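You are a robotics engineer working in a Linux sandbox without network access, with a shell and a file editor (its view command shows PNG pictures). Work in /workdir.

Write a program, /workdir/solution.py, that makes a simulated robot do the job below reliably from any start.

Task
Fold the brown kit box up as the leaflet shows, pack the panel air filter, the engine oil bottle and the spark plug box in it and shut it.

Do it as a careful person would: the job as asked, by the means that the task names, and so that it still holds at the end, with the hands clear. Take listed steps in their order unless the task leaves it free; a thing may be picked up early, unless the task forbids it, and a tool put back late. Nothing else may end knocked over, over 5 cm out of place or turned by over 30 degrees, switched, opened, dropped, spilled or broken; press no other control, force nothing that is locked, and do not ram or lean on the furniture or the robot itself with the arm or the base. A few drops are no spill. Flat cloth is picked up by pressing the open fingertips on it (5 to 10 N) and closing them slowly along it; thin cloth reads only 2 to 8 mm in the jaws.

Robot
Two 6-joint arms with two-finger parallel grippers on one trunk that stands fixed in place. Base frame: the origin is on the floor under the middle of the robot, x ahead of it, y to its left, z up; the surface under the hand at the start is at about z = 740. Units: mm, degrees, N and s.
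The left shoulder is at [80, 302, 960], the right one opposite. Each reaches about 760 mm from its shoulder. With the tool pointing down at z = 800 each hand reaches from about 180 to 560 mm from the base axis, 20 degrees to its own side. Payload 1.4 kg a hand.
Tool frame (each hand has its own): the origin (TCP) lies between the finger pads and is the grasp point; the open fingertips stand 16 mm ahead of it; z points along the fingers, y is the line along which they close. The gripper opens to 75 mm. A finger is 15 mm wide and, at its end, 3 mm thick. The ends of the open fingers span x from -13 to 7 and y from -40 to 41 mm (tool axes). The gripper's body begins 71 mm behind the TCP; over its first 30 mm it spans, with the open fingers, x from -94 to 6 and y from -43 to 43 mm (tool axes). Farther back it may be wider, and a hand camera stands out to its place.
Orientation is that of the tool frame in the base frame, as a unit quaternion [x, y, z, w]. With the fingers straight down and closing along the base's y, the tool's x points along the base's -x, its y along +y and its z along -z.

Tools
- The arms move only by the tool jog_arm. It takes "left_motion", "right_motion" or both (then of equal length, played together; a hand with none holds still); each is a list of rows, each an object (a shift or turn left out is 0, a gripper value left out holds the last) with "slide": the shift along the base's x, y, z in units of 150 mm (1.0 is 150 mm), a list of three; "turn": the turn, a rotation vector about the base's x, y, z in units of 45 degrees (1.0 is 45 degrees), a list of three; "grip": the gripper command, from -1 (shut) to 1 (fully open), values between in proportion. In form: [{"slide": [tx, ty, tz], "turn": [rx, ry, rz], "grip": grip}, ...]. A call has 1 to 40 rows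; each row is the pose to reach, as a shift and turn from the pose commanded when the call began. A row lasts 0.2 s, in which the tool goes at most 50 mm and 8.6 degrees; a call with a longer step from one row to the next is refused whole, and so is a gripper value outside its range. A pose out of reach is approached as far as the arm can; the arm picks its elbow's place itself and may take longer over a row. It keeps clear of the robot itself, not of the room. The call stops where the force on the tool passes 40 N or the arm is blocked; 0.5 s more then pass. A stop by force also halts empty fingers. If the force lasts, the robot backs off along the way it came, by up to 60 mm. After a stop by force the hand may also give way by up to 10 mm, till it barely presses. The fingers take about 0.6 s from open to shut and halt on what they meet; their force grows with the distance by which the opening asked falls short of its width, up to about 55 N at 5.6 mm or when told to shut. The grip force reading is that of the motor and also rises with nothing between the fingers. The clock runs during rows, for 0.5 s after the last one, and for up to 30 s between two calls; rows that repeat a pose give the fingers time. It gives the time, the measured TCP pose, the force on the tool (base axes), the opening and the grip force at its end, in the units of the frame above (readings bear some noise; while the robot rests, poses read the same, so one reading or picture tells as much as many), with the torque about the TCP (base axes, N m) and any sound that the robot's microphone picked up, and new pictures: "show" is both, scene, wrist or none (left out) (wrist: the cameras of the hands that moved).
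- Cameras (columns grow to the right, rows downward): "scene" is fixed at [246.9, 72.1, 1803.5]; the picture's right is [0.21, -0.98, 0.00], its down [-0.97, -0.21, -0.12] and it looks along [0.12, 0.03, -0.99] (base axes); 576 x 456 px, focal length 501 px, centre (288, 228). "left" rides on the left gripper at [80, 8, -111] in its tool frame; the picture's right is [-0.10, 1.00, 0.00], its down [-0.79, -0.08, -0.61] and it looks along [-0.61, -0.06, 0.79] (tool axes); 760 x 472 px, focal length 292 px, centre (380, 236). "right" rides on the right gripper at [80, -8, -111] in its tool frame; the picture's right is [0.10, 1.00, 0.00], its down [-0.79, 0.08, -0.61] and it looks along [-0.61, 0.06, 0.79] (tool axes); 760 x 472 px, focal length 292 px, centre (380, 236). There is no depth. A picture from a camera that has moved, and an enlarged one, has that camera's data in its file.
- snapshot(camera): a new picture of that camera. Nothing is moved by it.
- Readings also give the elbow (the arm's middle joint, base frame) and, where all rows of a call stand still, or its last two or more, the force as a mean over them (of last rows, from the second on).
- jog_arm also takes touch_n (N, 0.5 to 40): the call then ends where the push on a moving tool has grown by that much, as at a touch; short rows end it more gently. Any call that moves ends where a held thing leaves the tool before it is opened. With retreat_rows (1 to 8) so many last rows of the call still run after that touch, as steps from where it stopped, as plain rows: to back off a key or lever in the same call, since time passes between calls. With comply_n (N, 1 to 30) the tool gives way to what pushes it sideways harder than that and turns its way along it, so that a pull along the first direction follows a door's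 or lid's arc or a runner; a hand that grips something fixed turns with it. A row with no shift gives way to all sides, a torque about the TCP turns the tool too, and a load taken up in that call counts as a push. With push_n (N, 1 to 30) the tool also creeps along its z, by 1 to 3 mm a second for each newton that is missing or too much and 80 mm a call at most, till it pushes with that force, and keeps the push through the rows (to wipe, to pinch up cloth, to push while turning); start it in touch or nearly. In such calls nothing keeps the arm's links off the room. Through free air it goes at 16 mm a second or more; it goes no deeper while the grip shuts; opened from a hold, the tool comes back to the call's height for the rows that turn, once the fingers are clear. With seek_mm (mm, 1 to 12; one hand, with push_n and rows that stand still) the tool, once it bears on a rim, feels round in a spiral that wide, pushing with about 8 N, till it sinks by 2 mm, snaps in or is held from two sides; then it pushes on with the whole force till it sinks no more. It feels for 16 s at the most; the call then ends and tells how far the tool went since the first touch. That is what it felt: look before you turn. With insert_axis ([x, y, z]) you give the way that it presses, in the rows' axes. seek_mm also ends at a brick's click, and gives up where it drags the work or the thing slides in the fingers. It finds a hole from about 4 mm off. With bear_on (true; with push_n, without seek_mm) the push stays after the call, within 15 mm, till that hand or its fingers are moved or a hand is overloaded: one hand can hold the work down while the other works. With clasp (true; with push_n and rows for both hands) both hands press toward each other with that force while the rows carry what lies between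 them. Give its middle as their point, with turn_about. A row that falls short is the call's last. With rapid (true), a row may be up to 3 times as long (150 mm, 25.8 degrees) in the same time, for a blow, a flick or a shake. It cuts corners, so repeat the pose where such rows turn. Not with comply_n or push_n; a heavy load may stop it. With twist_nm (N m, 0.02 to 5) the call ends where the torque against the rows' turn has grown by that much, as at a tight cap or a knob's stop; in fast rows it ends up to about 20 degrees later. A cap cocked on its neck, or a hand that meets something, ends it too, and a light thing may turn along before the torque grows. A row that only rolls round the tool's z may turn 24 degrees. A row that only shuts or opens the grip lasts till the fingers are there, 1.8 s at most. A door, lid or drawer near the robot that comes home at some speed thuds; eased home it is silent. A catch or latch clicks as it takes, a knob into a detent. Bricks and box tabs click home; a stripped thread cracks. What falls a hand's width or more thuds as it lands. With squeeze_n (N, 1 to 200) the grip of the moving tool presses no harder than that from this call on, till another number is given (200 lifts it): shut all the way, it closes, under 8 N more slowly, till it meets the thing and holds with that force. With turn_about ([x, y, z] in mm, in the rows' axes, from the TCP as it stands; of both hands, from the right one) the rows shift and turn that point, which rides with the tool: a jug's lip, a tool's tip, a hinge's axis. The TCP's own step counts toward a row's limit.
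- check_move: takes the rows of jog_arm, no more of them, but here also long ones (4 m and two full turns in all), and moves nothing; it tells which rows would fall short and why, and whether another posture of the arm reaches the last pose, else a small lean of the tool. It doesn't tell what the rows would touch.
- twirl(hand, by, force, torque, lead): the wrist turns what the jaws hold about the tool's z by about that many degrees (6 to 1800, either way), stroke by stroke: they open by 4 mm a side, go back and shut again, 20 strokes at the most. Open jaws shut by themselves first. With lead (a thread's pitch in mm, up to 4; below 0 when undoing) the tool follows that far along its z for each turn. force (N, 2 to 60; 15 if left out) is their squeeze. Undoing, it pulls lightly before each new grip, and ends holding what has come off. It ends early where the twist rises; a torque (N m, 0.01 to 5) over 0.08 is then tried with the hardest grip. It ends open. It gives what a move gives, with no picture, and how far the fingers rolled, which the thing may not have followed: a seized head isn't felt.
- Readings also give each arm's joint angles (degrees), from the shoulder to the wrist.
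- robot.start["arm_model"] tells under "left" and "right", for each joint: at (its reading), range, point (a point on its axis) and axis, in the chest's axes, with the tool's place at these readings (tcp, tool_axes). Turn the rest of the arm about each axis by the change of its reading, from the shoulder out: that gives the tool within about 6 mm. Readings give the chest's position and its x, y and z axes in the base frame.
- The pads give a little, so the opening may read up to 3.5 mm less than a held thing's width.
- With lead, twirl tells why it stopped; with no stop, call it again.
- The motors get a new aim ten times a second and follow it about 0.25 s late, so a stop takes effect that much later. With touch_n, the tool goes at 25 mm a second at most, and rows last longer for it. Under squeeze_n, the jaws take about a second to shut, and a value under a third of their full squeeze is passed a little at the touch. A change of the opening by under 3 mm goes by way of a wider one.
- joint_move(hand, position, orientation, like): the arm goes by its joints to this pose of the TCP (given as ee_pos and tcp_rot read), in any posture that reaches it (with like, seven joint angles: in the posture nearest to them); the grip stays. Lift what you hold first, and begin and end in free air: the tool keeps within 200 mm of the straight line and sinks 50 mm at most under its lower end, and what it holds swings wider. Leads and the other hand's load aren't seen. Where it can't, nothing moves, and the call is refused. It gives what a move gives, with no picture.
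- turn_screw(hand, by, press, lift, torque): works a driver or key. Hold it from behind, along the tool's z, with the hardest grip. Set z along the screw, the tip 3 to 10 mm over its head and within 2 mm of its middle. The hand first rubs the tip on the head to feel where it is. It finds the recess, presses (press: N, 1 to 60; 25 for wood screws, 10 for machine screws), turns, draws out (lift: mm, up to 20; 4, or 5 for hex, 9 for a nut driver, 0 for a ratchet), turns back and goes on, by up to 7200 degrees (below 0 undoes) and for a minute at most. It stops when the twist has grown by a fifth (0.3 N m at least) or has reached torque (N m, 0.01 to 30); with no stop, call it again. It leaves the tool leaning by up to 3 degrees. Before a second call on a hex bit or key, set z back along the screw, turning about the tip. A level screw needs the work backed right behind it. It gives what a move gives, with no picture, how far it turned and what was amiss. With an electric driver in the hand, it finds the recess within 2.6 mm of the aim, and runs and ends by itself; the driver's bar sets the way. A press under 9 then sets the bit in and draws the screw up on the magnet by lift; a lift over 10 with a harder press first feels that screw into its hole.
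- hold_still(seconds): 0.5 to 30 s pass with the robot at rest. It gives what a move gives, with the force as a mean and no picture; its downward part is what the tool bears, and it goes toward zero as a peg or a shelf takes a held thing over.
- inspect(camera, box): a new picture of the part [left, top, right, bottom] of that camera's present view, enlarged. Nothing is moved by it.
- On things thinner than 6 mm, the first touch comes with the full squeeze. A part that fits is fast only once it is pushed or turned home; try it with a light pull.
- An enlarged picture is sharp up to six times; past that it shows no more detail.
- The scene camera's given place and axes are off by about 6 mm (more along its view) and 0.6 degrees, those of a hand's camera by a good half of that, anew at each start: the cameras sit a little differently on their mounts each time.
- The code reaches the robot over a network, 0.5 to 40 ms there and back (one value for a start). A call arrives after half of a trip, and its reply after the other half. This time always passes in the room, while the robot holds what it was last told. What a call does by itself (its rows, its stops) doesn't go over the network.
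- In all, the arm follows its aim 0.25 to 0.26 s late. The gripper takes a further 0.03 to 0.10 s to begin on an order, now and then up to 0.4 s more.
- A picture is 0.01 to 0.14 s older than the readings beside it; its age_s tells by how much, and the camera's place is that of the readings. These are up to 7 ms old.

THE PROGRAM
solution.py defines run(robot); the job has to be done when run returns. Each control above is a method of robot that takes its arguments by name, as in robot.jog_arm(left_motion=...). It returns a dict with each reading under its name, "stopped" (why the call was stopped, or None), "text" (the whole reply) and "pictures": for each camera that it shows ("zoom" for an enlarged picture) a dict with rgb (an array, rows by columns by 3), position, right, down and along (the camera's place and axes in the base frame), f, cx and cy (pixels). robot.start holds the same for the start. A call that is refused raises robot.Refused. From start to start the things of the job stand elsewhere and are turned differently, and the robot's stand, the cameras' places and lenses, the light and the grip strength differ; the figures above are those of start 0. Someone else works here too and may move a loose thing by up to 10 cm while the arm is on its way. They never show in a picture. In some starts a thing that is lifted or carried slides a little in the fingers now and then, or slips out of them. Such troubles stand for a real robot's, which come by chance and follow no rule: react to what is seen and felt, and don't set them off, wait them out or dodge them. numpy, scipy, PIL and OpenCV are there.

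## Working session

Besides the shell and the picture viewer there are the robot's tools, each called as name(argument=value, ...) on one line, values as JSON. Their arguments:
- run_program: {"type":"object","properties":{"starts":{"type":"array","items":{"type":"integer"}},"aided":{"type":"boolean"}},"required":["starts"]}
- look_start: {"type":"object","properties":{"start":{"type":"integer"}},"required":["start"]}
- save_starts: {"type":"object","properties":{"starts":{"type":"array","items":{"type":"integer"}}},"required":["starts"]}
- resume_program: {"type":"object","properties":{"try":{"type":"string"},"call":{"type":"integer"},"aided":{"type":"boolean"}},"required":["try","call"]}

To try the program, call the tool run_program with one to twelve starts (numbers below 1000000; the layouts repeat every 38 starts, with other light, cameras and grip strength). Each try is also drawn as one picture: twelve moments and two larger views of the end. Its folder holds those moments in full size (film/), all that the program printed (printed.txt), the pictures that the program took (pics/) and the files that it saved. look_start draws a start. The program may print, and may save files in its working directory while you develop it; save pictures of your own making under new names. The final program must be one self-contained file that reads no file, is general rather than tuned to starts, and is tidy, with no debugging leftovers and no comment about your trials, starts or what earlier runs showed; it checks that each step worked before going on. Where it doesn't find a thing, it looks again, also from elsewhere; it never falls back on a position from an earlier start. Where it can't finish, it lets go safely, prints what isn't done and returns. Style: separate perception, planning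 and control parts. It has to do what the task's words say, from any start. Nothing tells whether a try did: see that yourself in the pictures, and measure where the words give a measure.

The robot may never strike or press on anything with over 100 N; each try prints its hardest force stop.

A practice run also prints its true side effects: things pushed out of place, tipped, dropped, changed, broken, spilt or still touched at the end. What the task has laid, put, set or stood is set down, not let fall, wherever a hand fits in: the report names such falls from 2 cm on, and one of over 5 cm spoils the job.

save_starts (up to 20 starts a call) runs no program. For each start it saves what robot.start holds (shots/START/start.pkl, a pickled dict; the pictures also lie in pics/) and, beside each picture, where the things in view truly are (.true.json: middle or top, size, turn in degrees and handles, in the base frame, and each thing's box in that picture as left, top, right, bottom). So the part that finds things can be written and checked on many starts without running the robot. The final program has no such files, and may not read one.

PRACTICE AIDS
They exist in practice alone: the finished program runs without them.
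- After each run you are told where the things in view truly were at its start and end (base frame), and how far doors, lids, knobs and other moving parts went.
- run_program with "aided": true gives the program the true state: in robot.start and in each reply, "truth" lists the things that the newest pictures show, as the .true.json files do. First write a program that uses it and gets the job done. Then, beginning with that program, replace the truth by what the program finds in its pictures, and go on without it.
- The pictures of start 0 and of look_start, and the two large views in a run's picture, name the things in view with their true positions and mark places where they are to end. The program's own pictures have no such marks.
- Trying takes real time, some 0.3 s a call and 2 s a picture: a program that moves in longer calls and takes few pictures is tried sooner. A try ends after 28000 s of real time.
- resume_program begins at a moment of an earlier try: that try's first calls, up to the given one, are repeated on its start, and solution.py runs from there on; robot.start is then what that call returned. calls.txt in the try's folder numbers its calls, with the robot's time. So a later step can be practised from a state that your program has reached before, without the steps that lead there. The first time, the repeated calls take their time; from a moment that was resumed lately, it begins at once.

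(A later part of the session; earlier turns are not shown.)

run_program(starts=[3800,3841,3888,3932,3989,3992,4032,4071,4113,4155,4204,4245])

```text
start 3800: the program ran to its end; ended at 727 s after 536 calls; force stops 0; side effects: none; picture: runs/104_start3800/film.png
truly, at the start (base frame, mm): brown kit box middle [296.0, 149.0, 741.0], turned -89.0 degrees; panel air filter middle [563.0, 373.0, 750.0], turned 110.0 degrees; brown kit box inside top [300.0, 149.0, 743.0], turned -89.0 degrees; engine oil bottle middle [460.0, -225.0, 752.0], turned -126.0 degrees; spark plug box middle [435.0, 350.0, 752.0], turned 119.0 degrees; brown kit box right wall top middle [298.0, -6.0, 741.0], turned to 0.0 degrees (shut 90.0, open 0.0); brown kit box right outer wall middle [298.0, 26.0, 741.0], turned to -0.0 degrees (shut 90.0, open 0.0); brown kit box left back ear middle [382.0, 266.0, 741.0], turned to 0.0 degrees (shut 90.0, open 0.0); brown kit box right inner wall middle [298.0, -38.0, 741.0], turned to 0.0 degrees (shut 90.0, open 0.0); brown kit box right front ear middle [211.0, 32.0, 741.0], turned to -0.0 degrees (shut 90.0, open 0.0); brown kit box left wall top middle [295.0, 304.0, 741.0], turned to 0.0 degrees (shut 90.0, open 0.0); brown kit box left inner wall middle [294.0, 336.0, 741.0], turned to 0.0 degrees (shut 90.0, open 0.0); brown kit box left outer wall middle [295.0, 271.0, 741.0], turned to -0.0 degrees (shut 90.0, open 0.0); brown kit box left lid wing middle [471.0, 254.0, 741.0], turned to 0.0 degrees (shut 90.0, open 0.0); brown kit box right back ear middle [384.0, 34.0, 741.0], turned to 0.0 degrees (shut 90.0, open 0.0); brown kit box back wall middle [385.0, 150.0, 741.0], turned to -0.0 degrees (shut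 90.0, open 0.0)
truly, at the end (base frame, mm): brown kit box middle [426.0, -6.0, 741.0], turned -86.0 degrees; engine oil bottle middle [434.0, -57.0, 755.0], turned -171.0 degrees; spark plug box middle [428.0, -8.0, 755.0], turned -176.0 degrees; brown kit box right front ear middle [397.0, -98.0, 771.0], turned to 89.5 degrees (shut 90.0, open 0.0); brown kit box right wall top middle [432.0, -96.0, 799.0], turned to 92.8 degrees (shut 90.0, open 0.0); brown kit box left wall top middle [420.0, 84.0, 799.0], turned to 93.3 degrees (shut 90.0, open 0.0); brown kit box left front ear middle [385.0, 82.0, 771.0], turned to 89.5 degrees (shut 90.0, open 0.0); brown kit box right outer wall middle [432.0, -99.0, 771.0], turned to 89.5 degrees (shut 90.0, open 0.0); brown kit box left outer wall middle [420.0, 88.0, 771.0], turned to 89.5 degrees (shut 90.0, open 0.0); brown kit box right inner wall middle [432.0, -92.0, 771.0], turned to 86.5 degrees (shut 90.0, open 0.0); brown kit box right lid wing middle [435.0, -88.0, 776.0], turned to 88.9 degrees (shut 90.0, open 0.0); brown kit box left inner wall middle [421.0, 80.0, 771.0], turned to 86.0 degrees (shut 90.0, open 0.0); brown kit box left lid wing middle [424.0, 77.0, 776.0], turned to 88.9 degrees (shut 90.0, open 0.0); brown kit box front wall middle [365.0, -10.0, 770.0], turned to 85.0 degrees (shut 90.0, open 0.0)
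truly, parts that move: brown kit box right wall top turns from 90 (shut) to 0 (open) degrees: 0 at the start, 0 to 96.5 on the way, 92.8 at the end; brown kit box right outer wall turns from 90 (shut) to 0 (open) degrees: -0 at the start, -0 to 90.7 on the way, 89.5 at the end; brown kit box left back ear turns from 90 (shut) to 0 (open) degrees: 0 at the start, -3.4 to 169.9 on the way, 89.5 at the end; brown kit box right inner wall turns from 90 (shut) to 0 (open) degrees: 0 at the start, 0 to 112.5 on the way, 86.5 at the end; brown kit box right front ear turns from 90 (shut) to 0 (open) degrees: -0 at the start, -19.6 to 172 on the way, 89.5 at the end; brown kit box left wall top turns from 90 (shut) to 0 (open) degrees: 0 at the start, 0 to 98 on the way, 93.3 at the end; brown kit box left inner wall turns from 90 (shut) to 0 (open) degrees: 0 at the start, 0 to 111 on the way, 86 at the end; brown kit box left outer wall turns from 90 (shut) to 0 (open) degrees: -0 at the start, -0 to 90.8 on the way, 89.5 at the end
The box is folded, packed and shut.

start 3841: the program ran to its end; ended at 730 s after 542 calls; force stops 0; side effects: none; picture: runs/104_start3841/film.png
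truly, at the start (base frame, mm): brown kit box middle [272.0, 66.0, 741.0], turned -81.0 degrees; panel air filter middle [427.0, 298.0, 750.0], turned -12.0 degrees; brown kit box inside top [276.0, 66.0, 743.0], turned -81.0 degrees; engine oil bottle middle [490.0, -231.0, 752.0], turned 171.0 degrees; spark plug box middle [324.0, 475.0, 752.0], turned 63.0 degrees; brown kit box right outer wall middle [292.0, -55.0, 741.0], turned to -0.0 degrees (shut 90.0, open 0.0); brown kit box right wall top middle [297.0, -87.0, 741.0], turned to 0.0 degrees (shut 90.0, open 0.0); brown kit box right front ear middle [206.0, -63.0, 741.0], turned to -0.0 degrees (shut 90.0, open 0.0); brown kit box right back ear middle [377.0, -35.0, 741.0], turned to 0.0 degrees (shut 90.0, open 0.0); brown kit box right inner wall middle [303.0, -119.0, 741.0], turned to 0.0 degrees (shut 90.0, open 0.0); brown kit box front wall middle [186.0, 51.0, 741.0], turned to 0.0 degrees (shut 90.0, open 0.0); brown kit box back wall middle [359.0, 80.0, 741.0], turned to -0.0 degrees (shut 90.0, open 0.0); brown kit box left back ear middle [339.0, 194.0, 741.0], turned to 0.0 degrees (shut 90.0, open 0.0); brown kit box left inner wall middle [242.0, 250.0, 741.0], turned to 0.0 degrees (shut 90.0, open 0.0); brown kit box left wall top middle [247.0, 218.0, 741.0], turned to 0.0 degrees (shut 90.0, open 0.0); brown kit box left lid wing middle [429.0, 196.0, 741.0], turned to 0.0 degrees (shut 90.0, open 0.0)
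truly, at the end (base frame, mm): brown kit box middle [431.0, -9.0, 741.0], turned -87.0 degrees; engine oil bottle middle [436.0, -58.0, 755.0], turned -175.0 degrees; spark plug box middle [433.0, -11.0, 755.0], turned 3.0 degrees; brown kit box right front ear middle [400.0, -101.0, 771.0], turned to 89.5 degrees (shut 90.0, open 0.0); brown kit box right wall top middle [435.0, -99.0, 799.0], turned to 92.7 degrees (shut 90.0, open 0.0); brown kit box left wall top middle [427.0, 81.0, 799.0], turned to 92.8 degrees (shut 90.0, open 0.0); brown kit box left front ear middle [391.0, 79.0, 771.0], turned to 89.5 degrees (shut 90.0, open 0.0); brown kit box right outer wall middle [436.0, -102.0, 771.0], turned to 89.5 degrees (shut 90.0, open 0.0); brown kit box left outer wall middle [426.0, 84.0, 771.0], turned to 89.5 degrees (shut 90.0, open 0.0); brown kit box right inner wall middle [435.0, -95.0, 771.0], turned to 86.6 degrees (shut 90.0, open 0.0); brown kit box right lid wing middle [438.0, -91.0, 776.0], turned to 88.9 degrees (shut 90.0, open 0.0); brown kit box left inner wall middle [427.0, 77.0, 771.0], turned to 86.5 degrees (shut 90.0, open 0.0); brown kit box left lid wing middle [430.0, 73.0, 776.0], turned to 88.9 degrees (shut 90.0, open 0.0); brown kit box front wall middle [370.0, -12.0, 770.0], turned to 84.8 degrees (shut 90.0, open 0.0)
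truly, parts that move: brown kit box right outer wall turns from 90 (shut) to 0 (open) degrees: -0 at the start, -0 to 90.7 on the way, 89.5 at the end; brown kit box right wall top turns from 90 (shut) to 0 (open) degrees: 0 at the start, 0 to 94.4 on the way, 92.7 at the end; brown kit box right front ear turns from 90 (shut) to 0 (open) degrees: -0 at the start, -17.8 to 172 on the way, 89.5 at the end; brown kit box right back ear turns from 90 (shut) to 0 (open) degrees: 0 at the start, -6.7 to 172 on the way, 89.5 at the end; brown kit box right inner wall turns from 90 (shut) to 0 (open) degrees: 0 at the start, 0 to 111.6 on the way, 86.6 at the end; brown kit box front wall turns from 90 (shut) to 0 (open) degrees: 0 at the start, 0 to 142.7 on the way, 84.8 at the end; brown kit box back wall turns from 90 (shut) to 0 (open) degrees: -0 at the start, -0 to 138.8 on the way, 88.1 at the end; brown kit box left back ear turns from 90 (shut) to 0 (open) degrees: 0 at the start, -5.5 to 171.1 on the way, 89.5 at the end
The box is folded, packed and shut.

start 3888: the program ran to its end; ended at 340 s after 296 calls; force stops 2, the hardest at 46 N; side effects: none; picture: runs/104_start3888/film.png
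truly, at the start (base frame, mm): brown kit box middle [327.0, -94.0, 741.0], turned -92.0 degrees; panel air filter middle [264.0, 256.0, 750.0], turned 151.0 degrees; brown kit box inside top [331.0, -94.0, 743.0], turned -92.0 degrees; engine oil bottle middle [401.0, -337.0, 752.0], turned -144.0 degrees; spark plug box middle [424.0, 191.0, 752.0], turned -59.0 degrees; brown kit box left inner wall middle [333.0, 93.0, 741.0], turned to 0.0 degrees (shut 90.0, open 0.0); brown kit box left wall top middle [332.0, 61.0, 741.0], turned to 0.0 degrees (shut 90.0, open 0.0); brown kit box left outer wall middle [331.0, 28.0, 741.0], turned to -0.0 degrees (shut 90.0, open 0.0); brown kit box left front ear middle [244.0, 25.0, 741.0], turned to -0.0 degrees (shut 90.0, open 0.0); brown kit box left back ear middle [417.0, 19.0, 741.0], turned to 0.0 degrees (shut 90.0, open 0.0); brown kit box right outer wall middle [323.0, -216.0, 741.0], turned to -0.0 degrees (shut 90.0, open 0.0); brown kit box front wall middle [239.0, -91.0, 741.0], turned to 0.0 degrees (shut 90.0, open 0.0); brown kit box right front ear middle [236.0, -207.0, 741.0], turned to -0.0 degrees (shut 90.0, open 0.0); brown kit box right wall top middle [322.0, -249.0, 741.0], turned to 0.0 degrees (shut 90.0, open 0.0); brown kit box back wall middle [415.0, -97.0, 741.0], turned to -0.0 degrees (shut 90.0, open 0.0); brown kit box right back ear middle [410.0, -213.0, 741.0], turned to 0.0 degrees (shut 90.0, open 0.0)
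truly, at the end (base frame, mm): brown kit box middle [385.0, 12.0, 741.0], turned 179.0 degrees; panel air filter middle [403.0, 451.0, 750.0], turned -168.0 degrees; brown kit box inside top [385.0, 8.0, 743.0], turned 179.0 degrees; engine oil bottle middle [562.0, -373.0, 752.0], turned 175.0 degrees; spark plug box middle [571.0, 262.0, 752.0], turned -1.0 degrees; brown kit box tuck flap middle [384.0, -94.0, 933.0], turned to -15.2 degrees (shut 90.0, open 0.0); brown kit box right lid wing middle [281.0, -71.0, 856.0], turned to 0.0 degrees (shut 90.0, open 0.0); brown kit box lid middle [385.0, -71.0, 854.0], turned to 1.4 degrees (shut 90.0, open 0.0); brown kit box right front ear middle [270.0, 99.0, 745.0], turned to 0.0 degrees (shut 90.0, open 0.0); brown kit box right back ear middle [269.0, -53.0, 768.0], turned to -1.0 degrees (shut 90.0, open 0.0); brown kit box front wall middle [386.0, 99.0, 745.0], turned to 7.9 degrees (shut 90.0, open 0.0); brown kit box left lid wing middle [488.0, -73.0, 856.0], turned to 0.0 degrees (shut 90.0, open 0.0); brown kit box back wall middle [385.0, -54.0, 770.0], turned to 77.2 degrees (shut 90.0, open 0.0); brown kit box right wall top middle [231.0, 13.0, 742.0], turned to -0.0 degrees (shut 90.0, open 0.0); brown kit box right inner wall middle [199.0, 14.0, 742.0], turned to -0.0 degrees (shut 90.0, open 0.0); brown kit box right outer wall middle [263.0, 13.0, 742.0], turned to 0.6 degrees (shut 90.0, open 0.0)
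truly, parts that move: brown kit box left inner wall turns from 90 (shut) to 0 (open) degrees: 0 at the start, 0 to 0.2 on the way, 0.2 at the end; brown kit box left wall top turns from 90 (shut) to 0 (open) degrees: 0 at the start, -0.2 to 0.1 on the way, -0.2 at the end; brown kit box left outer wall turns from 90 (shut) to 0 (open) degrees: -0 at the start, -0 to 0.2 on the way, 0.2 at the end; brown kit box left front ear turns from 90 (shut) to 0 (open) degrees: -0 at the start, -0 to -0 on the way, 0 at the end; brown kit box left back ear turns from 90 (shut) to 0 (open) degrees: 0 at the start, -4.4 to 0.1 on the way, -1 at the end; brown kit box right outer wall turns from 90 (shut) to 0 (open) degrees: -0 at the start, -0 to 0.6 on the way, 0.6 at the end; brown kit box front wall turns from 90 (shut) to 0 (open) degrees: 0 at the start, 0 to 31 on the way, 7.9 at the end; brown kit box right front ear turns from 90 (shut) to 0 (open) degrees: -0 at the start, -0 to -0 on the way, 0 at the end
Trying to pry the front wall off the table: stopped (right hand): the force on the tool passed its limit at 40 N (the readings are from after the stop); the commanded pose is now the measured one
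Trying to pry the front wall off the table: stopped (right hand): the force on the tool passed its limit at 46 N (the readings are from after the stop); the commanded pose is now the measured one
Stopped: could not pry the front wall off the table. Not done: folding the box, packing the panel air filter, packing the engine oil bottle, packing the spark plug box, shutting the lid.

start 3932: the program ran to its end; ended at 773 s after 558 calls; force stops 4, the hardest at 50 N; side effects: none; picture: runs/104_start3932/film.png
truly, at the start (base frame, mm): brown kit box middle [253.0, -5.0, 741.0], turned -81.0 degrees; panel air filter middle [394.0, 252.0, 750.0], turned -98.0 degrees; brown kit box inside top [257.0, -4.0, 743.0], turned -81.0 degrees; engine oil bottle middle [339.0, -368.0, 752.0], turned 71.0 degrees; spark plug box middle [292.0, 254.0, 752.0], turned -62.0 degrees; brown kit box left back ear middle [320.0, 124.0, 741.0], turned to 0.0 degrees (shut 90.0, open 0.0); brown kit box right outer wall middle [273.0, -126.0, 741.0], turned to -0.0 degrees (shut 90.0, open 0.0); brown kit box right wall top middle [278.0, -158.0, 741.0], turned to 0.0 degrees (shut 90.0, open 0.0); brown kit box left lid wing middle [409.0, 125.0, 741.0], turned to 0.0 degrees (shut 90.0, open 0.0); brown kit box right back ear middle [357.0, -105.0, 741.0], turned to 0.0 degrees (shut 90.0, open 0.0); brown kit box right inner wall middle [283.0, -189.0, 741.0], turned to 0.0 degrees (shut 90.0, open 0.0); brown kit box left inner wall middle [223.0, 179.0, 741.0], turned to 0.0 degrees (shut 90.0, open 0.0); brown kit box left wall top middle [228.0, 148.0, 741.0], turned to 0.0 degrees (shut 90.0, open 0.0); brown kit box left outer wall middle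 [233.0, 116.0, 741.0], turned to -0.0 degrees (shut 90.0, open 0.0); brown kit box right front ear middle [186.0, -133.0, 741.0], turned to -0.0 degrees (shut 90.0, open 0.0); brown kit box right lid wing middle [443.0, -79.0, 741.0], turned to 0.0 degrees (shut 90.0, open 0.0)
truly, at the end (base frame, mm): brown kit box middle [435.0, 4.0, 741.0], turned -90.0 degrees; engine oil bottle middle [435.0, -45.0, 755.0], turned 2.0 degrees; spark plug box middle [437.0, 4.0, 755.0], turned 0.0 degrees; brown kit box left wall top middle [436.0, 95.0, 799.0], turned to 93.0 degrees (shut 90.0, open 0.0); brown kit box left front ear middle [400.0, 95.0, 771.0], turned to 89.5 degrees (shut 90.0, open 0.0); brown kit box right front ear middle [399.0, -85.0, 771.0], turned to 89.5 degrees (shut 90.0, open 0.0); brown kit box right wall top middle [435.0, -86.0, 799.0], turned to 92.9 degrees (shut 90.0, open 0.0); brown kit box left outer wall middle [436.0, 98.0, 771.0], turned to 89.5 degrees (shut 90.0, open 0.0); brown kit box left inner wall middle [436.0, 91.0, 771.0], turned to 86.3 degrees (shut 90.0, open 0.0); brown kit box left lid wing middle [440.0, 87.0, 776.0], turned to 88.9 degrees (shut 90.0, open 0.0); brown kit box right outer wall middle [435.0, -89.0, 771.0], turned to 89.5 degrees (shut 90.0, open 0.0); brown kit box right inner wall middle [435.0, -82.0, 771.0], turned to 86.4 degrees (shut 90.0, open 0.0); brown kit box right lid wing middle [439.0, -78.0, 776.0], turned to 88.9 degrees (shut 90.0, open 0.0)
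truly, parts that move: brown kit box left back ear turns from 90 (shut) to 0 (open) degrees: 0 at the start, -5.6 to 171.2 on the way, 89.5 at the end; brown kit box right outer wall turns from 90 (shut) to 0 (open) degrees: -0 at the start, -0 to 90.7 on the way, 89.5 at the end; brown kit box right wall top turns from 90 (shut) to 0 (open) degrees: 0 at the start, 0 to 93.8 on the way, 92.9 at the end; brown kit box left lid wing turns from 90 (shut) to 0 (open) degrees: 0 at the start, 0 to 91 on the way, 88.9 at the end; brown kit box right back ear turns from 90 (shut) to 0 (open) degrees: 0 at the start, -8.4 to 172 on the way, 89.5 at the end; brown kit box right inner wall turns from 90 (shut) to 0 (open) degrees: 0 at the start, 0 to 110.7 on the way, 86.4 at the end; brown kit box left inner wall turns from 90 (shut) to 0 (open) degrees: 0 at the start, 0 to 110.6 on the way, 86.3 at the end; brown kit box left wall top turns from 90 (shut) to 0 (open) degrees: 0 at the start, 0 to 94.3 on the way, 93 at the end
The box is folded, packed and shut.

start 3989: the program ran to its end; ended at 696 s after 503 calls; force stops 2, the hardest at 43 N; side effects: none; picture: runs/104_start3989/film.png
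truly, at the start (base frame, mm): brown kit box middle [426.0, -120.0, 741.0], turned -72.0 degrees; panel air filter middle [604.0, 187.0, 750.0], turned 66.0 degrees; brown kit box inside top [429.0, -119.0, 743.0], turned -72.0 degrees; engine oil bottle middle [424.0, -390.0, 752.0], turned 33.0 degrees; spark plug box middle [412.0, 183.0, 752.0], turned -122.0 degrees; brown kit box right front ear middle [380.0, -257.0, 741.0], turned to -0.0 degrees (shut 90.0, open 0.0); brown kit box front wall middle [342.0, -148.0, 741.0], turned to 0.0 degrees (shut 90.0, open 0.0); brown kit box right outer wall middle [464.0, -236.0, 741.0], turned to -0.0 degrees (shut 90.0, open 0.0); brown kit box right wall top middle [475.0, -267.0, 741.0], turned to 0.0 degrees (shut 90.0, open 0.0); brown kit box right inner wall middle [485.0, -297.0, 741.0], turned to 0.0 degrees (shut 90.0, open 0.0); brown kit box right back ear middle [545.0, -203.0, 741.0], turned to 0.0 degrees (shut 90.0, open 0.0); brown kit box back wall middle [509.0, -92.0, 741.0], turned to -0.0 degrees (shut 90.0, open 0.0); brown kit box left front ear middle [307.0, -37.0, 741.0], turned to -0.0 degrees (shut 90.0, open 0.0); brown kit box left outer wall middle [387.0, -4.0, 741.0], turned to -0.0 degrees (shut 90.0, open 0.0); brown kit box left wall top middle [377.0, 27.0, 741.0], turned to 0.0 degrees (shut 90.0, open 0.0); brown kit box left back ear middle [471.0, 17.0, 741.0], turned to 0.0 degrees (shut 90.0, open 0.0)
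truly, at the end (base frame, mm): brown kit box middle [423.0, -1.0, 741.0], turned -87.0 degrees; engine oil bottle middle [428.0, -51.0, 755.0], turned 5.0 degrees; spark plug box middle [425.0, -2.0, 755.0], turned -177.0 degrees; brown kit box left wall top middle [419.0, 89.0, 800.0], turned to 86.1 degrees (shut 90.0, open 0.0); brown kit box left front ear middle [384.0, 87.0, 772.0], turned to 89.5 degrees (shut 90.0, open 0.0); brown kit box right front ear middle [392.0, -93.0, 772.0], turned to 89.5 degrees (shut 90.0, open 0.0); brown kit box right wall top middle [427.0, -92.0, 799.0], turned to 92.5 degrees (shut 90.0, open 0.0); brown kit box left outer wall middle [419.0, 92.0, 771.0], turned to 89.5 degrees (shut 90.0, open 0.0); brown kit box right outer wall middle [428.0, -95.0, 771.0], turned to 89.5 degrees (shut 90.0, open 0.0); brown kit box left inner wall middle [419.0, 85.0, 771.0], turned to 93.2 degrees (shut 90.0, open 0.0); brown kit box left lid wing middle [423.0, 81.0, 776.0], turned to 88.9 degrees (shut 90.0, open 0.0); brown kit box right inner wall middle [427.0, -88.0, 771.0], turned to 86.8 degrees (shut 90.0, open 0.0); brown kit box right lid wing middle [430.0, -84.0, 776.0], turned to 88.9 degrees (shut 90.0, open 0.0)
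truly, parts that move: brown kit box right front ear turns from 90 (shut) to 0 (open) degrees: -0 at the start, -10.2 to 172 on the way, 89.5 at the end; brown kit box front wall turns from 90 (shut) to 0 (open) degrees: 0 at the start, 0 to 139.6 on the way, 84.6 at the end; brown kit box right outer wall turns from 90 (shut) to 0 (open) degrees: -0 at the start, -0 to 90.8 on the way, 89.5 at the end; brown kit box right wall top turns from 90 (shut) to 0 (open) degrees: 0 at the start, 0 to 94.4 on the way, 92.5 at the end; brown kit box right inner wall turns from 90 (shut) to 0 (open) degrees: 0 at the start, 0 to 110.8 on the way, 86.8 at the end; brown kit box right back ear turns from 90 (shut) to 0 (open) degrees: 0 at the start, -7.1 to 172 on the way, 89.5 at the end; brown kit box back wall turns from 90 (shut) to 0 (open) degrees: -0 at the start, -0.1 to 138.9 on the way, 88.2 at the end; brown kit box left front ear turns from 90 (shut) to 0 (open) degrees: -0 at the start, -10.2 to 172 on the way, 89.5 at the end
The box is folded, packed and shut.

start 3992: the program ran to its end; ended at 709 s after 522 calls; force stops 1, the hardest at 40 N; side effects: none; picture: runs/104_start3992/film.png
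truly, at the start (base frame, mm): brown kit box middle [366.0, 91.0, 741.0], turned 28.0 degrees; panel air filter middle [530.0, 383.0, 750.0], turned -56.0 degrees; brown kit box inside top [364.0, 95.0, 743.0], turned 28.0 degrees; engine oil bottle middle [328.0, -378.0, 752.0], turned -23.0 degrees; spark plug box middle [439.0, 325.0, 752.0], turned 126.0 degrees; brown kit box left front ear middle [305.0, -40.0, 741.0], turned to -0.0 degrees (shut 90.0, open 0.0); brown kit box lid middle [283.0, 244.0, 741.0], turned to -0.0 degrees (shut 90.0, open 0.0); brown kit box left wall top middle [230.0, 17.0, 741.0], turned to -0.0 degrees (shut 90.0, open 0.0); brown kit box left outer wall middle [258.0, 33.0, 741.0], turned to -0.0 degrees (shut 90.0, open 0.0); brown kit box left inner wall middle [202.0, 2.0, 741.0], turned to -0.0 degrees (shut 90.0, open 0.0); brown kit box back wall middle [324.0, 169.0, 741.0], turned to -0.0 degrees (shut 90.0, open 0.0); brown kit box right lid wing middle [373.0, 295.0, 741.0], turned to 0.0 degrees (shut 90.0, open 0.0); brown kit box tuck flap middle [243.0, 317.0, 741.0], turned to -0.0 degrees (shut 90.0, open 0.0); brown kit box right back ear middle [426.0, 223.0, 741.0], turned to 0.0 degrees (shut 90.0, open 0.0); brown kit box left lid wing middle [191.0, 196.0, 741.0], turned to 0.0 degrees (shut 90.0, open 0.0); brown kit box front wall middle [408.0, 14.0, 741.0], turned to 0.0 degrees (shut 90.0, open 0.0)
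truly, at the end (base frame, mm): brown kit box middle [422.0, -3.0, 741.0], turned -89.0 degrees; engine oil bottle middle [427.0, -53.0, 755.0], turned 3.0 degrees; spark plug box middle [422.0, -6.0, 755.0], turned -180.0 degrees; brown kit box right wall top middle [423.0, -93.0, 799.0], turned to 92.8 degrees (shut 90.0, open 0.0); brown kit box right front ear middle [388.0, -94.0, 771.0], turned to 89.5 degrees (shut 90.0, open 0.0); brown kit box left wall top middle [421.0, 87.0, 799.0], turned to 93.6 degrees (shut 90.0, open 0.0); brown kit box left front ear middle [386.0, 87.0, 771.0], turned to 89.5 degrees (shut 90.0, open 0.0); brown kit box right outer wall middle [423.0, -97.0, 771.0], turned to 89.5 degrees (shut 90.0, open 0.0); brown kit box right inner wall middle [423.0, -89.0, 771.0], turned to 86.5 degrees (shut 90.0, open 0.0); brown kit box left outer wall middle [421.0, 90.0, 771.0], turned to 89.5 degrees (shut 90.0, open 0.0); brown kit box right lid wing middle [427.0, -85.0, 776.0], turned to 88.9 degrees (shut 90.0, open 0.0); brown kit box left inner wall middle [421.0, 83.0, 771.0], turned to 85.7 degrees (shut 90.0, open 0.0); brown kit box left lid wing middle [425.0, 79.0, 776.0], turned to 88.9 degrees (shut 90.0, open 0.0); brown kit box front wall middle [361.0, -4.0, 770.0], turned to 84.9 degrees (shut 90.0, open 0.0)
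truly, parts that move: brown kit box left front ear turns from 90 (shut) to 0 (open) degrees: -0 at the start, -17.4 to 172 on the way, 89.5 at the end; brown kit box lid turns from 90 (shut) to 0 (open) degrees: -0 at the start, -27.5 to 94.8 on the way, 94.8 at the end; brown kit box left wall top turns from 90 (shut) to 0 (open) degrees: -0 at the start, -0 to 96.4 on the way, 93.6 at the end; brown kit box left outer wall turns from 90 (shut) to 0 (open) degrees: -0 at the start, -0 to 90.8 on the way, 89.5 at the end; brown kit box left inner wall turns from 90 (shut) to 0 (open) degrees: -0 at the start, -0 to 109.6 on the way, 85.7 at the end; brown kit box back wall turns from 90 (shut) to 0 (open) degrees: -0 at the start, -0 to 138.5 on the way, 87.5 at the end; brown kit box right lid wing turns from 90 (shut) to 0 (open) degrees: 0 at the start, -0.3 to 96 on the way, 88.9 at the end; brown kit box tuck flap turns from 90 (shut) to 0 (open) degrees: -0 at the start, -1.3 to 103.2 on the way, 84.2 at the end
The box is folded, packed and shut.

start 4032: the program ran to its end; ended at 722 s after 514 calls; force stops 0; side effects: none; picture: runs/104_start4032/film.png
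truly, at the start (base frame, mm): brown kit box middle [531.0, -28.0, 741.0], turned 101.0 degrees; panel air filter middle [554.0, 335.0, 750.0], turned -80.0 degrees; brown kit box inside top [527.0, -29.0, 743.0], turned 101.0 degrees; engine oil bottle middle [545.0, -376.0, 752.0], turned -52.0 degrees; spark plug box middle [684.0, 139.0, 752.0], turned 87.0 degrees; brown kit box right lid wing middle [339.0, 40.0, 741.0], turned to 0.0 degrees (shut 90.0, open 0.0); brown kit box right back ear middle [424.0, 70.0, 741.0], turned to 0.0 degrees (shut 90.0, open 0.0); brown kit box tuck flap middle [279.0, -77.0, 741.0], turned to -0.0 degrees (shut 90.0, open 0.0); brown kit box left lid wing middle [378.0, -163.0, 741.0], turned to 0.0 degrees (shut 90.0, open 0.0); brown kit box right inner wall middle [496.0, 155.0, 741.0], turned to 0.0 degrees (shut 90.0, open 0.0); brown kit box lid middle [360.0, -61.0, 741.0], turned to -0.0 degrees (shut 90.0, open 0.0); brown kit box right wall top middle [502.0, 124.0, 741.0], turned to 0.0 degrees (shut 90.0, open 0.0); brown kit box right outer wall middle [508.0, 92.0, 741.0], turned to -0.0 degrees (shut 90.0, open 0.0); brown kit box left back ear middle [468.0, -158.0, 741.0], turned to 0.0 degrees (shut 90.0, open 0.0); brown kit box back wall middle [445.0, -45.0, 741.0], turned to -0.0 degrees (shut 90.0, open 0.0); brown kit box right front ear middle [594.0, 103.0, 741.0], turned to -0.0 degrees (shut 90.0, open 0.0)
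truly, at the end (base frame, mm): brown kit box middle [433.0, -13.0, 741.0], turned -89.0 degrees; panel air filter middle [431.0, 38.0, 753.0], turned -1.0 degrees; brown kit box inside top [437.0, -13.0, 743.0], turned -89.0 degrees; engine oil bottle middle [435.0, -57.0, 755.0], turned 2.0 degrees; spark plug box middle [438.0, -8.0, 755.0], turned 180.0 degrees; brown kit box right wall top middle [434.0, -103.0, 799.0], turned to 93.2 degrees (shut 90.0, open 0.0); brown kit box right front ear middle [399.0, -104.0, 771.0], turned to 89.5 degrees (shut 90.0, open 0.0); brown kit box left wall top middle [432.0, 77.0, 799.0], turned to 93.6 degrees (shut 90.0, open 0.0); brown kit box right outer wall middle [434.0, -106.0, 771.0], turned to 89.5 degrees (shut 90.0, open 0.0); brown kit box left front ear middle [396.0, 77.0, 771.0], turned to 89.5 degrees (shut 90.0, open 0.0); brown kit box right inner wall middle [434.0, -99.0, 771.0], turned to 86.1 degrees (shut 90.0, open 0.0); brown kit box right lid wing middle [435.0, -95.0, 776.0], turned to 88.9 degrees (shut 90.0, open 0.0); brown kit box left outer wall middle [432.0, 81.0, 771.0], turned to 89.5 degrees (shut 90.0, open 0.0); brown kit box left inner wall middle [432.0, 73.0, 771.0], turned to 85.7 degrees (shut 90.0, open 0.0); brown kit box left lid wing middle [433.0, 69.0, 776.0], turned to 88.9 degrees (shut 90.0, open 0.0); brown kit box right back ear middle [467.0, -103.0, 769.0], turned to 89.5 degrees (shut 90.0, open 0.0)
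truly, parts that move: brown kit box right lid wing turns from 90 (shut) to 0 (open) degrees: 0 at the start, -0.3 to 92.7 on the way, 88.9 at the end; brown kit box right back ear turns from 90 (shut) to 0 (open) degrees: 0 at the start, -5.9 to 171 on the way, 89.5 at the end; brown kit box tuck flap turns from 90 (shut) to 0 (open) degrees: -0 at the start, -1.1 to 108.4 on the way, 86.8 at the end; brown kit box left lid wing turns from 90 (shut) to 0 (open) degrees: 0 at the start, 0 to 91.6 on the way, 88.9 at the end; brown kit box right inner wall turns from 90 (shut) to 0 (open) degrees: 0 at the start, 0 to 110.7 on the way, 86.1 at the end; brown kit box lid turns from 90 (shut) to 0 (open) degrees: -0 at the start, -25.6 to 92.5 on the way, 92.5 at the end; brown kit box right wall top turns from 90 (shut) to 0 (open) degrees: 0 at the start, -1.7 to 96.9 on the way, 93.2 at the end; brown kit box right outer wall turns from 90 (shut) to 0 (open) degrees: -0 at the start, -0.3 to 90.7 on the way, 89.5 at the end
Trying to pack the engine oil bottle: the engine oil bottle has moved
The box is folded, packed and shut.

start 4071: the program ran to its end; ended at 719 s after 531 calls; force stops 0; side effects: none; picture: runs/104_start4071/film.png
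truly, at the start (base frame, mm): brown kit box middle [447.0, 116.0, 741.0], turned -91.0 degrees; panel air filter middle [707.0, 382.0, 750.0], turned 102.0 degrees; brown kit box inside top [451.0, 116.0, 743.0], turned -91.0 degrees; engine oil bottle middle [606.0, -219.0, 752.0], turned -38.0 degrees; spark plug box middle [587.0, 332.0, 752.0], turned -159.0 degrees; brown kit box right front ear middle [357.0, 2.0, 741.0], turned to -0.0 degrees (shut 90.0, open 0.0); brown kit box front wall middle [359.0, 118.0, 741.0], turned to -0.0 degrees (shut 90.0, open 0.0); brown kit box right wall top middle [443.0, -38.0, 741.0], turned to 0.0 degrees (shut 90.0, open 0.0); brown kit box right outer wall middle [444.0, -6.0, 741.0], turned to -0.0 degrees (shut 90.0, open 0.0); brown kit box right inner wall middle [442.0, -70.0, 741.0], turned to 0.0 degrees (shut 90.0, open 0.0); brown kit box right back ear middle [531.0, -2.0, 741.0], turned to 0.0 degrees (shut 90.0, open 0.0); brown kit box left front ear middle [363.0, 234.0, 741.0], turned to -0.0 degrees (shut 90.0, open 0.0); brown kit box back wall middle [535.0, 114.0, 741.0], turned to -0.0 degrees (shut 90.0, open 0.0); brown kit box left outer wall middle [449.0, 239.0, 741.0], turned to -0.0 degrees (shut 90.0, open 0.0); brown kit box left inner wall middle [451.0, 303.0, 741.0], turned to 0.0 degrees (shut 90.0, open 0.0); brown kit box left wall top middle [450.0, 271.0, 741.0], turned to 0.0 degrees (shut 90.0, open 0.0)
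truly, at the end (base frame, mm): brown kit box middle [428.0, -1.0, 741.0], turned -87.0 degrees; engine oil bottle middle [433.0, -50.0, 755.0], turned 5.0 degrees; spark plug box middle [429.0, -1.0, 755.0], turned -177.0 degrees; brown kit box left wall top middle [424.0, 89.0, 800.0], turned to 88.7 degrees (shut 90.0, open 0.0); brown kit box left front ear middle [389.0, 88.0, 772.0], turned to 89.5 degrees (shut 90.0, open 0.0); brown kit box right front ear middle [397.0, -93.0, 772.0], turned to 89.5 degrees (shut 90.0, open 0.0); brown kit box right wall top middle [432.0, -91.0, 799.0], turned to 92.6 degrees (shut 90.0, open 0.0); brown kit box left outer wall middle [424.0, 93.0, 771.0], turned to 89.5 degrees (shut 90.0, open 0.0); brown kit box right outer wall middle [432.0, -94.0, 771.0], turned to 89.5 degrees (shut 90.0, open 0.0); brown kit box left inner wall middle [424.0, 85.0, 771.0], turned to 90.6 degrees (shut 90.0, open 0.0); brown kit box left lid wing middle [429.0, 82.0, 776.0], turned to 88.9 degrees (shut 90.0, open 0.0); brown kit box right inner wall middle [432.0, -87.0, 771.0], turned to 86.7 degrees (shut 90.0, open 0.0); brown kit box right lid wing middle [436.0, -83.0, 776.0], turned to 88.9 degrees (shut 90.0, open 0.0)
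truly, parts that move: brown kit box right front ear turns from 90 (shut) to 0 (open) degrees: -0 at the start, -15.2 to 172 on the way, 89.5 at the end; brown kit box front wall turns from 90 (shut) to 0 (open) degrees: -0 at the start, -0 to 142 on the way, 84.6 at the end; brown kit box right wall top turns from 90 (shut) to 0 (open) degrees: 0 at the start, 0 to 94.7 on the way, 92.6 at the end; brown kit box right outer wall turns from 90 (shut) to 0 (open) degrees: -0 at the start, -0.2 to 90.7 on the way, 89.5 at the end; brown kit box right inner wall turns from 90 (shut) to 0 (open) degrees: 0 at the start, 0 to 111.5 on the way, 86.7 at the end; brown kit box right back ear turns from 90 (shut) to 0 (open) degrees: 0 at the start, -6.7 to 170.4 on the way, 89.5 at the end; brown kit box left front ear turns from 90 (shut) to 0 (open) degrees: -0 at the start, -15.2 to 172 on the way, 89.5 at the end; brown kit box back wall turns from 90 (shut) to 0 (open) degrees: -0 at the start, -0 to 138.8 on the way, 86.9 at the end
The box is folded, packed and shut.

start 4113: the program ran to its end; ended at 754 s after 557 calls; force stops 0; side effects: none; picture: runs/104_start4113/film.png
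truly, at the start (base frame, mm): brown kit box middle [463.0, 31.0, 741.0], turned -121.0 degrees; panel air filter middle [358.0, 297.0, 750.0], turned 96.0 degrees; brown kit box inside top [467.0, 29.0, 743.0], turned -121.0 degrees; engine oil bottle middle [567.0, -331.0, 752.0], turned -145.0 degrees; spark plug box middle [698.0, 150.0, 752.0], turned -91.0 degrees; brown kit box left front ear middle [448.0, 175.0, 741.0], turned to -0.0 degrees (shut 90.0, open 0.0); brown kit box right inner wall middle [368.0, -129.0, 741.0], turned to 0.0 degrees (shut 90.0, open 0.0); brown kit box front wall middle [388.0, 76.0, 741.0], turned to 0.0 degrees (shut 90.0, open 0.0); brown kit box right wall top middle [384.0, -102.0, 741.0], turned to 0.0 degrees (shut 90.0, open 0.0); brown kit box right front ear middle [330.0, -24.0, 741.0], turned to -0.0 degrees (shut 90.0, open 0.0); brown kit box right outer wall middle [401.0, -74.0, 741.0], turned to -0.0 degrees (shut 90.0, open 0.0); brown kit box left outer wall middle [526.0, 136.0, 741.0], turned to -0.0 degrees (shut 90.0, open 0.0); brown kit box right back ear middle [479.0, -113.0, 741.0], turned to 0.0 degrees (shut 90.0, open 0.0); brown kit box left wall top middle [543.0, 164.0, 741.0], turned to 0.0 degrees (shut 90.0, open 0.0); brown kit box left inner wall middle [559.0, 192.0, 741.0], turned to 0.0 degrees (shut 90.0, open 0.0); brown kit box right lid wing middle [562.0, -148.0, 741.0], turned to 0.0 degrees (shut 90.0, open 0.0)
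truly, at the end (base frame, mm): brown kit box middle [419.0, 0.0, 741.0], turned -87.0 degrees; panel air filter middle [422.0, 47.0, 753.0], turned -178.0 degrees; brown kit box inside top [423.0, 0.0, 743.0], turned -87.0 degrees; engine oil bottle middle [425.0, -52.0, 755.0], turned -175.0 degrees; spark plug box middle [421.0, -3.0, 755.0], turned -176.0 degrees; brown kit box right front ear middle [389.0, -92.0, 772.0], turned to 89.5 degrees (shut 90.0, open 0.0); brown kit box left wall top middle [415.0, 90.0, 800.0], turned to 87.5 degrees (shut 90.0, open 0.0); brown kit box right wall top middle [424.0, -90.0, 799.0], turned to 92.5 degrees (shut 90.0, open 0.0); brown kit box left front ear middle [379.0, 88.0, 772.0], turned to 89.5 degrees (shut 90.0, open 0.0); brown kit box left outer wall middle [414.0, 93.0, 771.0], turned to 89.5 degrees (shut 90.0, open 0.0); brown kit box right outer wall middle [425.0, -94.0, 771.0], turned to 89.5 degrees (shut 90.0, open 0.0); brown kit box left inner wall middle [415.0, 86.0, 771.0], turned to 92.2 degrees (shut 90.0, open 0.0); brown kit box left lid wing middle [417.0, 82.0, 776.0], turned to 88.5 degrees (shut 90.0, open 0.0); brown kit box right inner wall middle [424.0, -87.0, 771.0], turned to 86.8 degrees (shut 90.0, open 0.0); brown kit box right lid wing middle [426.0, -82.0, 776.0], turned to 88.9 degrees (shut 90.0, open 0.0); brown kit box right back ear middle [458.0, -89.0, 770.0], turned to 89.5 degrees (shut 90.0, open 0.0)
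truly, parts that move: brown kit box left front ear turns from 90 (shut) to 0 (open) degrees: -0 at the start, -12 to 172 on the way, 89.5 at the end; brown kit box right inner wall turns from 90 (shut) to 0 (open) degrees: 0 at the start, 0 to 111.7 on the way, 86.8 at the end; brown kit box front wall turns from 90 (shut) to 0 (open) degrees: 0 at the start, 0 to 140.5 on the way, 84.6 at the end; brown kit box right wall top turns from 90 (shut) to 0 (open) degrees: 0 at the start, 0 to 93.5 on the way, 92.5 at the end; brown kit box right front ear turns from 90 (shut) to 0 (open) degrees: -0 at the start, -12 to 172 on the way, 89.5 at the end; brown kit box right outer wall turns from 90 (shut) to 0 (open) degrees: -0 at the start, -0 to 90.7 on the way, 89.5 at the end; brown kit box left outer wall turns from 90 (shut) to 0 (open) degrees: -0 at the start, -0 to 90.8 on the way, 89.5 at the end; brown kit box right back ear turns from 90 (shut) to 0 (open) degrees: 0 at the start, -8.1 to 170.9 on the way, 89.5 at the end
Trying to move the panel air filter aside: stopped in row 4 (left hand): the held thing left the tool; the commanded pose is now the measured one
The box is folded, packed and shut.

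start 4155: the program ran to its end; ended at 764 s after 550 calls; force stops 0; side effects: none; picture: runs/104_start4155/film.png
truly, at the start (base frame, mm): brown kit box middle [381.0, -143.0, 741.0], turned -4.0 degrees; panel air filter middle [515.0, 244.0, 750.0], turned 90.0 degrees; brown kit box inside top [381.0, -139.0, 743.0], turned -4.0 degrees; engine oil bottle middle [468.0, -388.0, 752.0], turned -52.0 degrees; spark plug box middle [311.0, 236.0, 752.0], turned 70.0 degrees; brown kit box left lid wing middle [290.0, 40.0, 741.0], turned to 0.0 degrees (shut 90.0, open 0.0); brown kit box front wall middle [375.0, -230.0, 741.0], turned to 0.0 degrees (shut 90.0, open 0.0); brown kit box left front ear middle [259.0, -221.0, 741.0], turned to -0.0 degrees (shut 90.0, open 0.0); brown kit box left back ear middle [271.0, -48.0, 741.0], turned to 0.0 degrees (shut 90.0, open 0.0); brown kit box left outer wall middle [259.0, -134.0, 741.0], turned to -0.0 degrees (shut 90.0, open 0.0); brown kit box lid middle [393.0, 31.0, 741.0], turned to -0.0 degrees (shut 90.0, open 0.0); brown kit box left wall top middle [227.0, -132.0, 741.0], turned to -0.0 degrees (shut 90.0, open 0.0); brown kit box back wall middle [387.0, -55.0, 741.0], turned to -0.0 degrees (shut 90.0, open 0.0); brown kit box tuck flap middle [399.0, 114.0, 741.0], turned to -0.0 degrees (shut 90.0, open 0.0); brown kit box right front ear middle [491.0, -238.0, 741.0], turned to -0.0 degrees (shut 90.0, open 0.0); brown kit box left inner wall middle [195.0, -130.0, 741.0], turned to -0.0 degrees (shut 90.0, open 0.0)
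truly, at the end (base frame, mm): brown kit box middle [424.0, 0.0, 741.0], turned -89.0 degrees; engine oil bottle middle [429.0, -48.0, 755.0], turned 0.0 degrees; spark plug box middle [427.0, 1.0, 755.0], turned 1.0 degrees; brown kit box left wall top middle [423.0, 90.0, 800.0], turned to 86.9 degrees (shut 90.0, open 0.0); brown kit box left front ear middle [387.0, 89.0, 772.0], turned to 89.5 degrees (shut 90.0, open 0.0); brown kit box right front ear middle [389.0, -91.0, 772.0], turned to 89.5 degrees (shut 90.0, open 0.0); brown kit box right wall top middle [424.0, -91.0, 799.0], turned to 92.5 degrees (shut 90.0, open 0.0); brown kit box left outer wall middle [423.0, 93.0, 771.0], turned to 89.5 degrees (shut 90.0, open 0.0); brown kit box right outer wall middle [424.0, -94.0, 771.0], turned to 89.5 degrees (shut 90.0, open 0.0); brown kit box left inner wall middle [423.0, 86.0, 771.0], turned to 92.4 degrees (shut 90.0, open 0.0); brown kit box left lid wing middle [426.0, 82.0, 776.0], turned to 88.9 degrees (shut 90.0, open 0.0); brown kit box right inner wall middle [424.0, -87.0, 771.0], turned to 86.8 degrees (shut 90.0, open 0.0); brown kit box right lid wing middle [428.0, -83.0, 776.0], turned to 88.9 degrees (shut 90.0, open 0.0)
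truly, parts that move: brown kit box left lid wing turns from 90 (shut) to 0 (open) degrees: 0 at the start, 0 to 96.8 on the way, 88.9 at the end; brown kit box front wall turns from 90 (shut) to 0 (open) degrees: 0 at the start, 0 to 140.6 on the way, 84.6 at the end; brown kit box left front ear turns from 90 (shut) to 0 (open) degrees: -0 at the start, -12.3 to 172 on the way, 89.5 at the end; brown kit box left back ear turns from 90 (shut) to 0 (open) degrees: 0 at the start, -3.2 to 167.6 on the way, 89.5 at the end; brown kit box left outer wall turns from 90 (shut) to 0 (open) degrees: -0 at the start, -0 to 90.7 on the way, 89.5 at the end; brown kit box lid turns from 90 (shut) to 0 (open) degrees: -0 at the start, -26.7 to 94.3 on the way, 94.2 at the end; brown kit box left wall top turns from 90 (shut) to 0 (open) degrees: -0 at the start, -0 to 89 on the way, 86.9 at the end; brown kit box back wall turns from 90 (shut) to 0 (open) degrees: -0 at the start, -0 to 139.4 on the way, 88.1 at the end
Trying to pack the engine oil bottle: stopped in row 8 (right hand): the held thing left the tool; the commanded pose is now the measured one
The box is folded, packed and shut.

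start 4204: the program ran to its end; ended at 678 s after 484 calls; force stops 3, the hardest at 51 N; side effects: none; picture: runs/104_start4204/film.png
truly, at the start (base frame, mm): brown kit box middle [434.0, 23.0, 741.0], turned 121.0 degrees; panel air filter middle [576.0, 286.0, 750.0], turned 122.0 degrees; brown kit box inside top [430.0, 21.0, 743.0], turned 121.0 degrees; engine oil bottle middle [384.0, -390.0, 752.0], turned 139.0 degrees; spark plug box middle [524.0, 413.0, 752.0], turned -174.0 degrees; brown kit box lid middle [284.0, -67.0, 741.0], turned to -0.0 degrees (shut 90.0, open 0.0); brown kit box back wall middle [358.0, -23.0, 741.0], turned to -0.0 degrees (shut 90.0, open 0.0); brown kit box left lid wing middle [336.0, -156.0, 741.0], turned to 0.0 degrees (shut 90.0, open 0.0); brown kit box left back ear middle [419.0, -121.0, 741.0], turned to 0.0 degrees (shut 90.0, open 0.0); brown kit box tuck flap middle [213.0, -109.0, 741.0], turned to -0.0 degrees (shut 90.0, open 0.0); brown kit box right lid wing middle [230.0, 21.0, 741.0], turned to 0.0 degrees (shut 90.0, open 0.0); brown kit box right back ear middle [300.0, 78.0, 741.0], turned to 0.0 degrees (shut 90.0, open 0.0); brown kit box left outer wall middle [497.0, -82.0, 741.0], turned to -0.0 degrees (shut 90.0, open 0.0); brown kit box left wall top middle [513.0, -110.0, 741.0], turned to 0.0 degrees (shut 90.0, open 0.0); brown kit box right outer wall middle [371.0, 128.0, 741.0], turned to -0.0 degrees (shut 90.0, open 0.0); brown kit box left inner wall middle [530.0, -138.0, 741.0], turned to 0.0 degrees (shut 90.0, open 0.0)
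truly, at the end (base frame, mm): brown kit box middle [414.0, 2.0, 741.0], turned -89.0 degrees; engine oil bottle middle [416.0, -44.0, 755.0], turned -177.0 degrees; spark plug box middle [413.0, 1.0, 755.0], turned -178.0 degrees; brown kit box left wall top middle [412.0, 93.0, 799.0], turned to 93.6 degrees (shut 90.0, open 0.0); brown kit box left front ear middle [376.0, 92.0, 771.0], turned to 89.5 degrees (shut 90.0, open 0.0); brown kit box right wall top middle [416.0, -88.0, 799.0], turned to 92.6 degrees (shut 90.0, open 0.0); brown kit box right front ear middle [381.0, -89.0, 771.0], turned to 89.5 degrees (shut 90.0, open 0.0); brown kit box left outer wall middle [411.0, 96.0, 771.0], turned to 89.5 degrees (shut 90.0, open 0.0); brown kit box right outer wall middle [416.0, -91.0, 771.0], turned to 89.5 degrees (shut 90.0, open 0.0); brown kit box left inner wall middle [412.0, 89.0, 771.0], turned to 85.7 degrees (shut 90.0, open 0.0); brown kit box left lid wing middle [415.0, 85.0, 776.0], turned to 88.9 degrees (shut 90.0, open 0.0); brown kit box right inner wall middle [416.0, -84.0, 771.0], turned to 86.7 degrees (shut 90.0, open 0.0); brown kit box right lid wing middle [419.0, -80.0, 776.0], turned to 88.9 degrees (shut 90.0, open 0.0)
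truly, parts that move: brown kit box lid turns from 90 (shut) to 0 (open) degrees: -0 at the start, -27.2 to 94.5 on the way, 94.5 at the end; brown kit box back wall turns from 90 (shut) to 0 (open) degrees: -0 at the start, -0 to 140.3 on the way, 87.8 at the end; brown kit box left lid wing turns from 90 (shut) to 0 (open) degrees: 0 at the start, -0.8 to 92.4 on the way, 88.9 at the end; brown kit box left back ear turns from 90 (shut) to 0 (open) degrees: 0 at the start, -3.4 to 171.4 on the way, 89.5 at the end; brown kit box tuck flap turns from 90 (shut) to 0 (open) degrees: -0 at the start, -1.2 to 107.1 on the way, 84.5 at the end; brown kit box right lid wing turns from 90 (shut) to 0 (open) degrees: 0 at the start, -0.1 to 92 on the way, 88.9 at the end; brown kit box right back ear turns from 90 (shut) to 0 (open) degrees: 0 at the start, -9.2 to 171.2 on the way, 89.5 at the end; brown kit box left outer wall turns from 90 (shut) to 0 (open) degrees: -0 at the start, -0 to 90.8 on the way, 89.5 at the end
The box is folded, packed and shut.

start 4245: the program ran to its end; ended at 740 s after 533 calls; force stops 0; side effects: none; picture: runs/104_start4245/film.png
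truly, at the start (base frame, mm): brown kit box middle [361.0, -11.0, 741.0], turned 42.0 degrees; panel air filter middle [426.0, 366.0, 750.0], turned 75.0 degrees; brown kit box inside top [359.0, -8.0, 743.0], turned 42.0 degrees; engine oil bottle middle [282.0, -325.0, 752.0], turned -146.0 degrees; spark plug box middle [270.0, 320.0, 752.0], turned 28.0 degrees; brown kit box right lid wing middle [322.0, 189.0, 741.0], turned to 0.0 degrees (shut 90.0, open 0.0); brown kit box left outer wall middle [270.0, -92.0, 741.0], turned to -0.0 degrees (shut 90.0, open 0.0); brown kit box left front ear middle [332.0, -153.0, 741.0], turned to -0.0 degrees (shut 90.0, open 0.0); brown kit box left wall top middle [245.0, -114.0, 741.0], turned to 0.0 degrees (shut 90.0, open 0.0); brown kit box left inner wall middle [221.0, -135.0, 741.0], turned to 0.0 degrees (shut 90.0, open 0.0); brown kit box front wall middle [419.0, -77.0, 741.0], turned to 0.0 degrees (shut 90.0, open 0.0); brown kit box right back ear middle [391.0, 131.0, 741.0], turned to 0.0 degrees (shut 90.0, open 0.0); brown kit box left back ear middle [217.0, -23.0, 741.0], turned to 0.0 degrees (shut 90.0, open 0.0); brown kit box lid middle [246.0, 119.0, 741.0], turned to -0.0 degrees (shut 90.0, open 0.0); brown kit box tuck flap middle [191.0, 181.0, 741.0], turned to -0.0 degrees (shut 90.0, open 0.0); brown kit box back wall middle [303.0, 55.0, 741.0], turned to -0.0 degrees (shut 90.0, open 0.0)
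truly, at the end (base frame, mm): brown kit box middle [429.0, -7.0, 741.0], turned -87.0 degrees; engine oil bottle middle [435.0, -54.0, 755.0], turned -175.0 degrees; spark plug box middle [430.0, -7.0, 755.0], turned 3.0 degrees; brown kit box right front ear middle [399.0, -99.0, 771.0], turned to 89.5 degrees (shut 90.0, open 0.0); brown kit box right wall top middle [434.0, -97.0, 799.0], turned to 92.5 degrees (shut 90.0, open 0.0); brown kit box left wall top middle [424.0, 83.0, 799.0], turned to 92.7 degrees (shut 90.0, open 0.0); brown kit box left front ear middle [388.0, 81.0, 771.0], turned to 89.5 degrees (shut 90.0, open 0.0); brown kit box right outer wall middle [434.0, -100.0, 771.0], turned to 89.5 degrees (shut 90.0, open 0.0); brown kit box left outer wall middle [423.0, 86.0, 771.0], turned to 89.5 degrees (shut 90.0, open 0.0); brown kit box right inner wall middle [434.0, -93.0, 771.0], turned to 86.8 degrees (shut 90.0, open 0.0); brown kit box right lid wing middle [437.0, -89.0, 776.0], turned to 88.9 degrees (shut 90.0, open 0.0); brown kit box left inner wall middle [424.0, 79.0, 771.0], turned to 86.6 degrees (shut 90.0, open 0.0); brown kit box left lid wing middle [427.0, 75.0, 776.0], turned to 88.9 degrees (shut 90.0, open 0.0); brown kit box front wall middle [367.0, -11.0, 770.0], turned to 84.9 degrees (shut 90.0, open 0.0)
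truly, parts that move: brown kit box right lid wing turns from 90 (shut) to 0 (open) degrees: 0 at the start, -0.2 to 99.7 on the way, 88.9 at the end; brown kit box left outer wall turns from 90 (shut) to 0 (open) degrees: -0 at the start, -0.1 to 90.7 on the way, 89.5 at the end; brown kit box left front ear turns from 90 (shut) to 0 (open) degrees: -0 at the start, -14.1 to 172 on the way, 89.5 at the end; brown kit box left wall top turns from 90 (shut) to 0 (open) degrees: 0 at the start, 0 to 94.2 on the way, 92.7 at the end; brown kit box left inner wall turns from 90 (shut) to 0 (open) degrees: 0 at the start, 0 to 111.2 on the way, 86.6 at the end; brown kit box front wall turns from 90 (shut) to 0 (open) degrees: 0 at the start, 0 to 141.5 on the way, 84.9 at the end; brown kit box right back ear turns from 90 (shut) to 0 (open) degrees: 0 at the start, -7.1 to 169.9 on the way, 89.5 at the end; brown kit box left back ear turns from 90 (shut) to 0 (open) degrees: 0 at the start, -7.1 to 169.6 on the way, 89.5 at the end
The box is folded, packed and shut.
```

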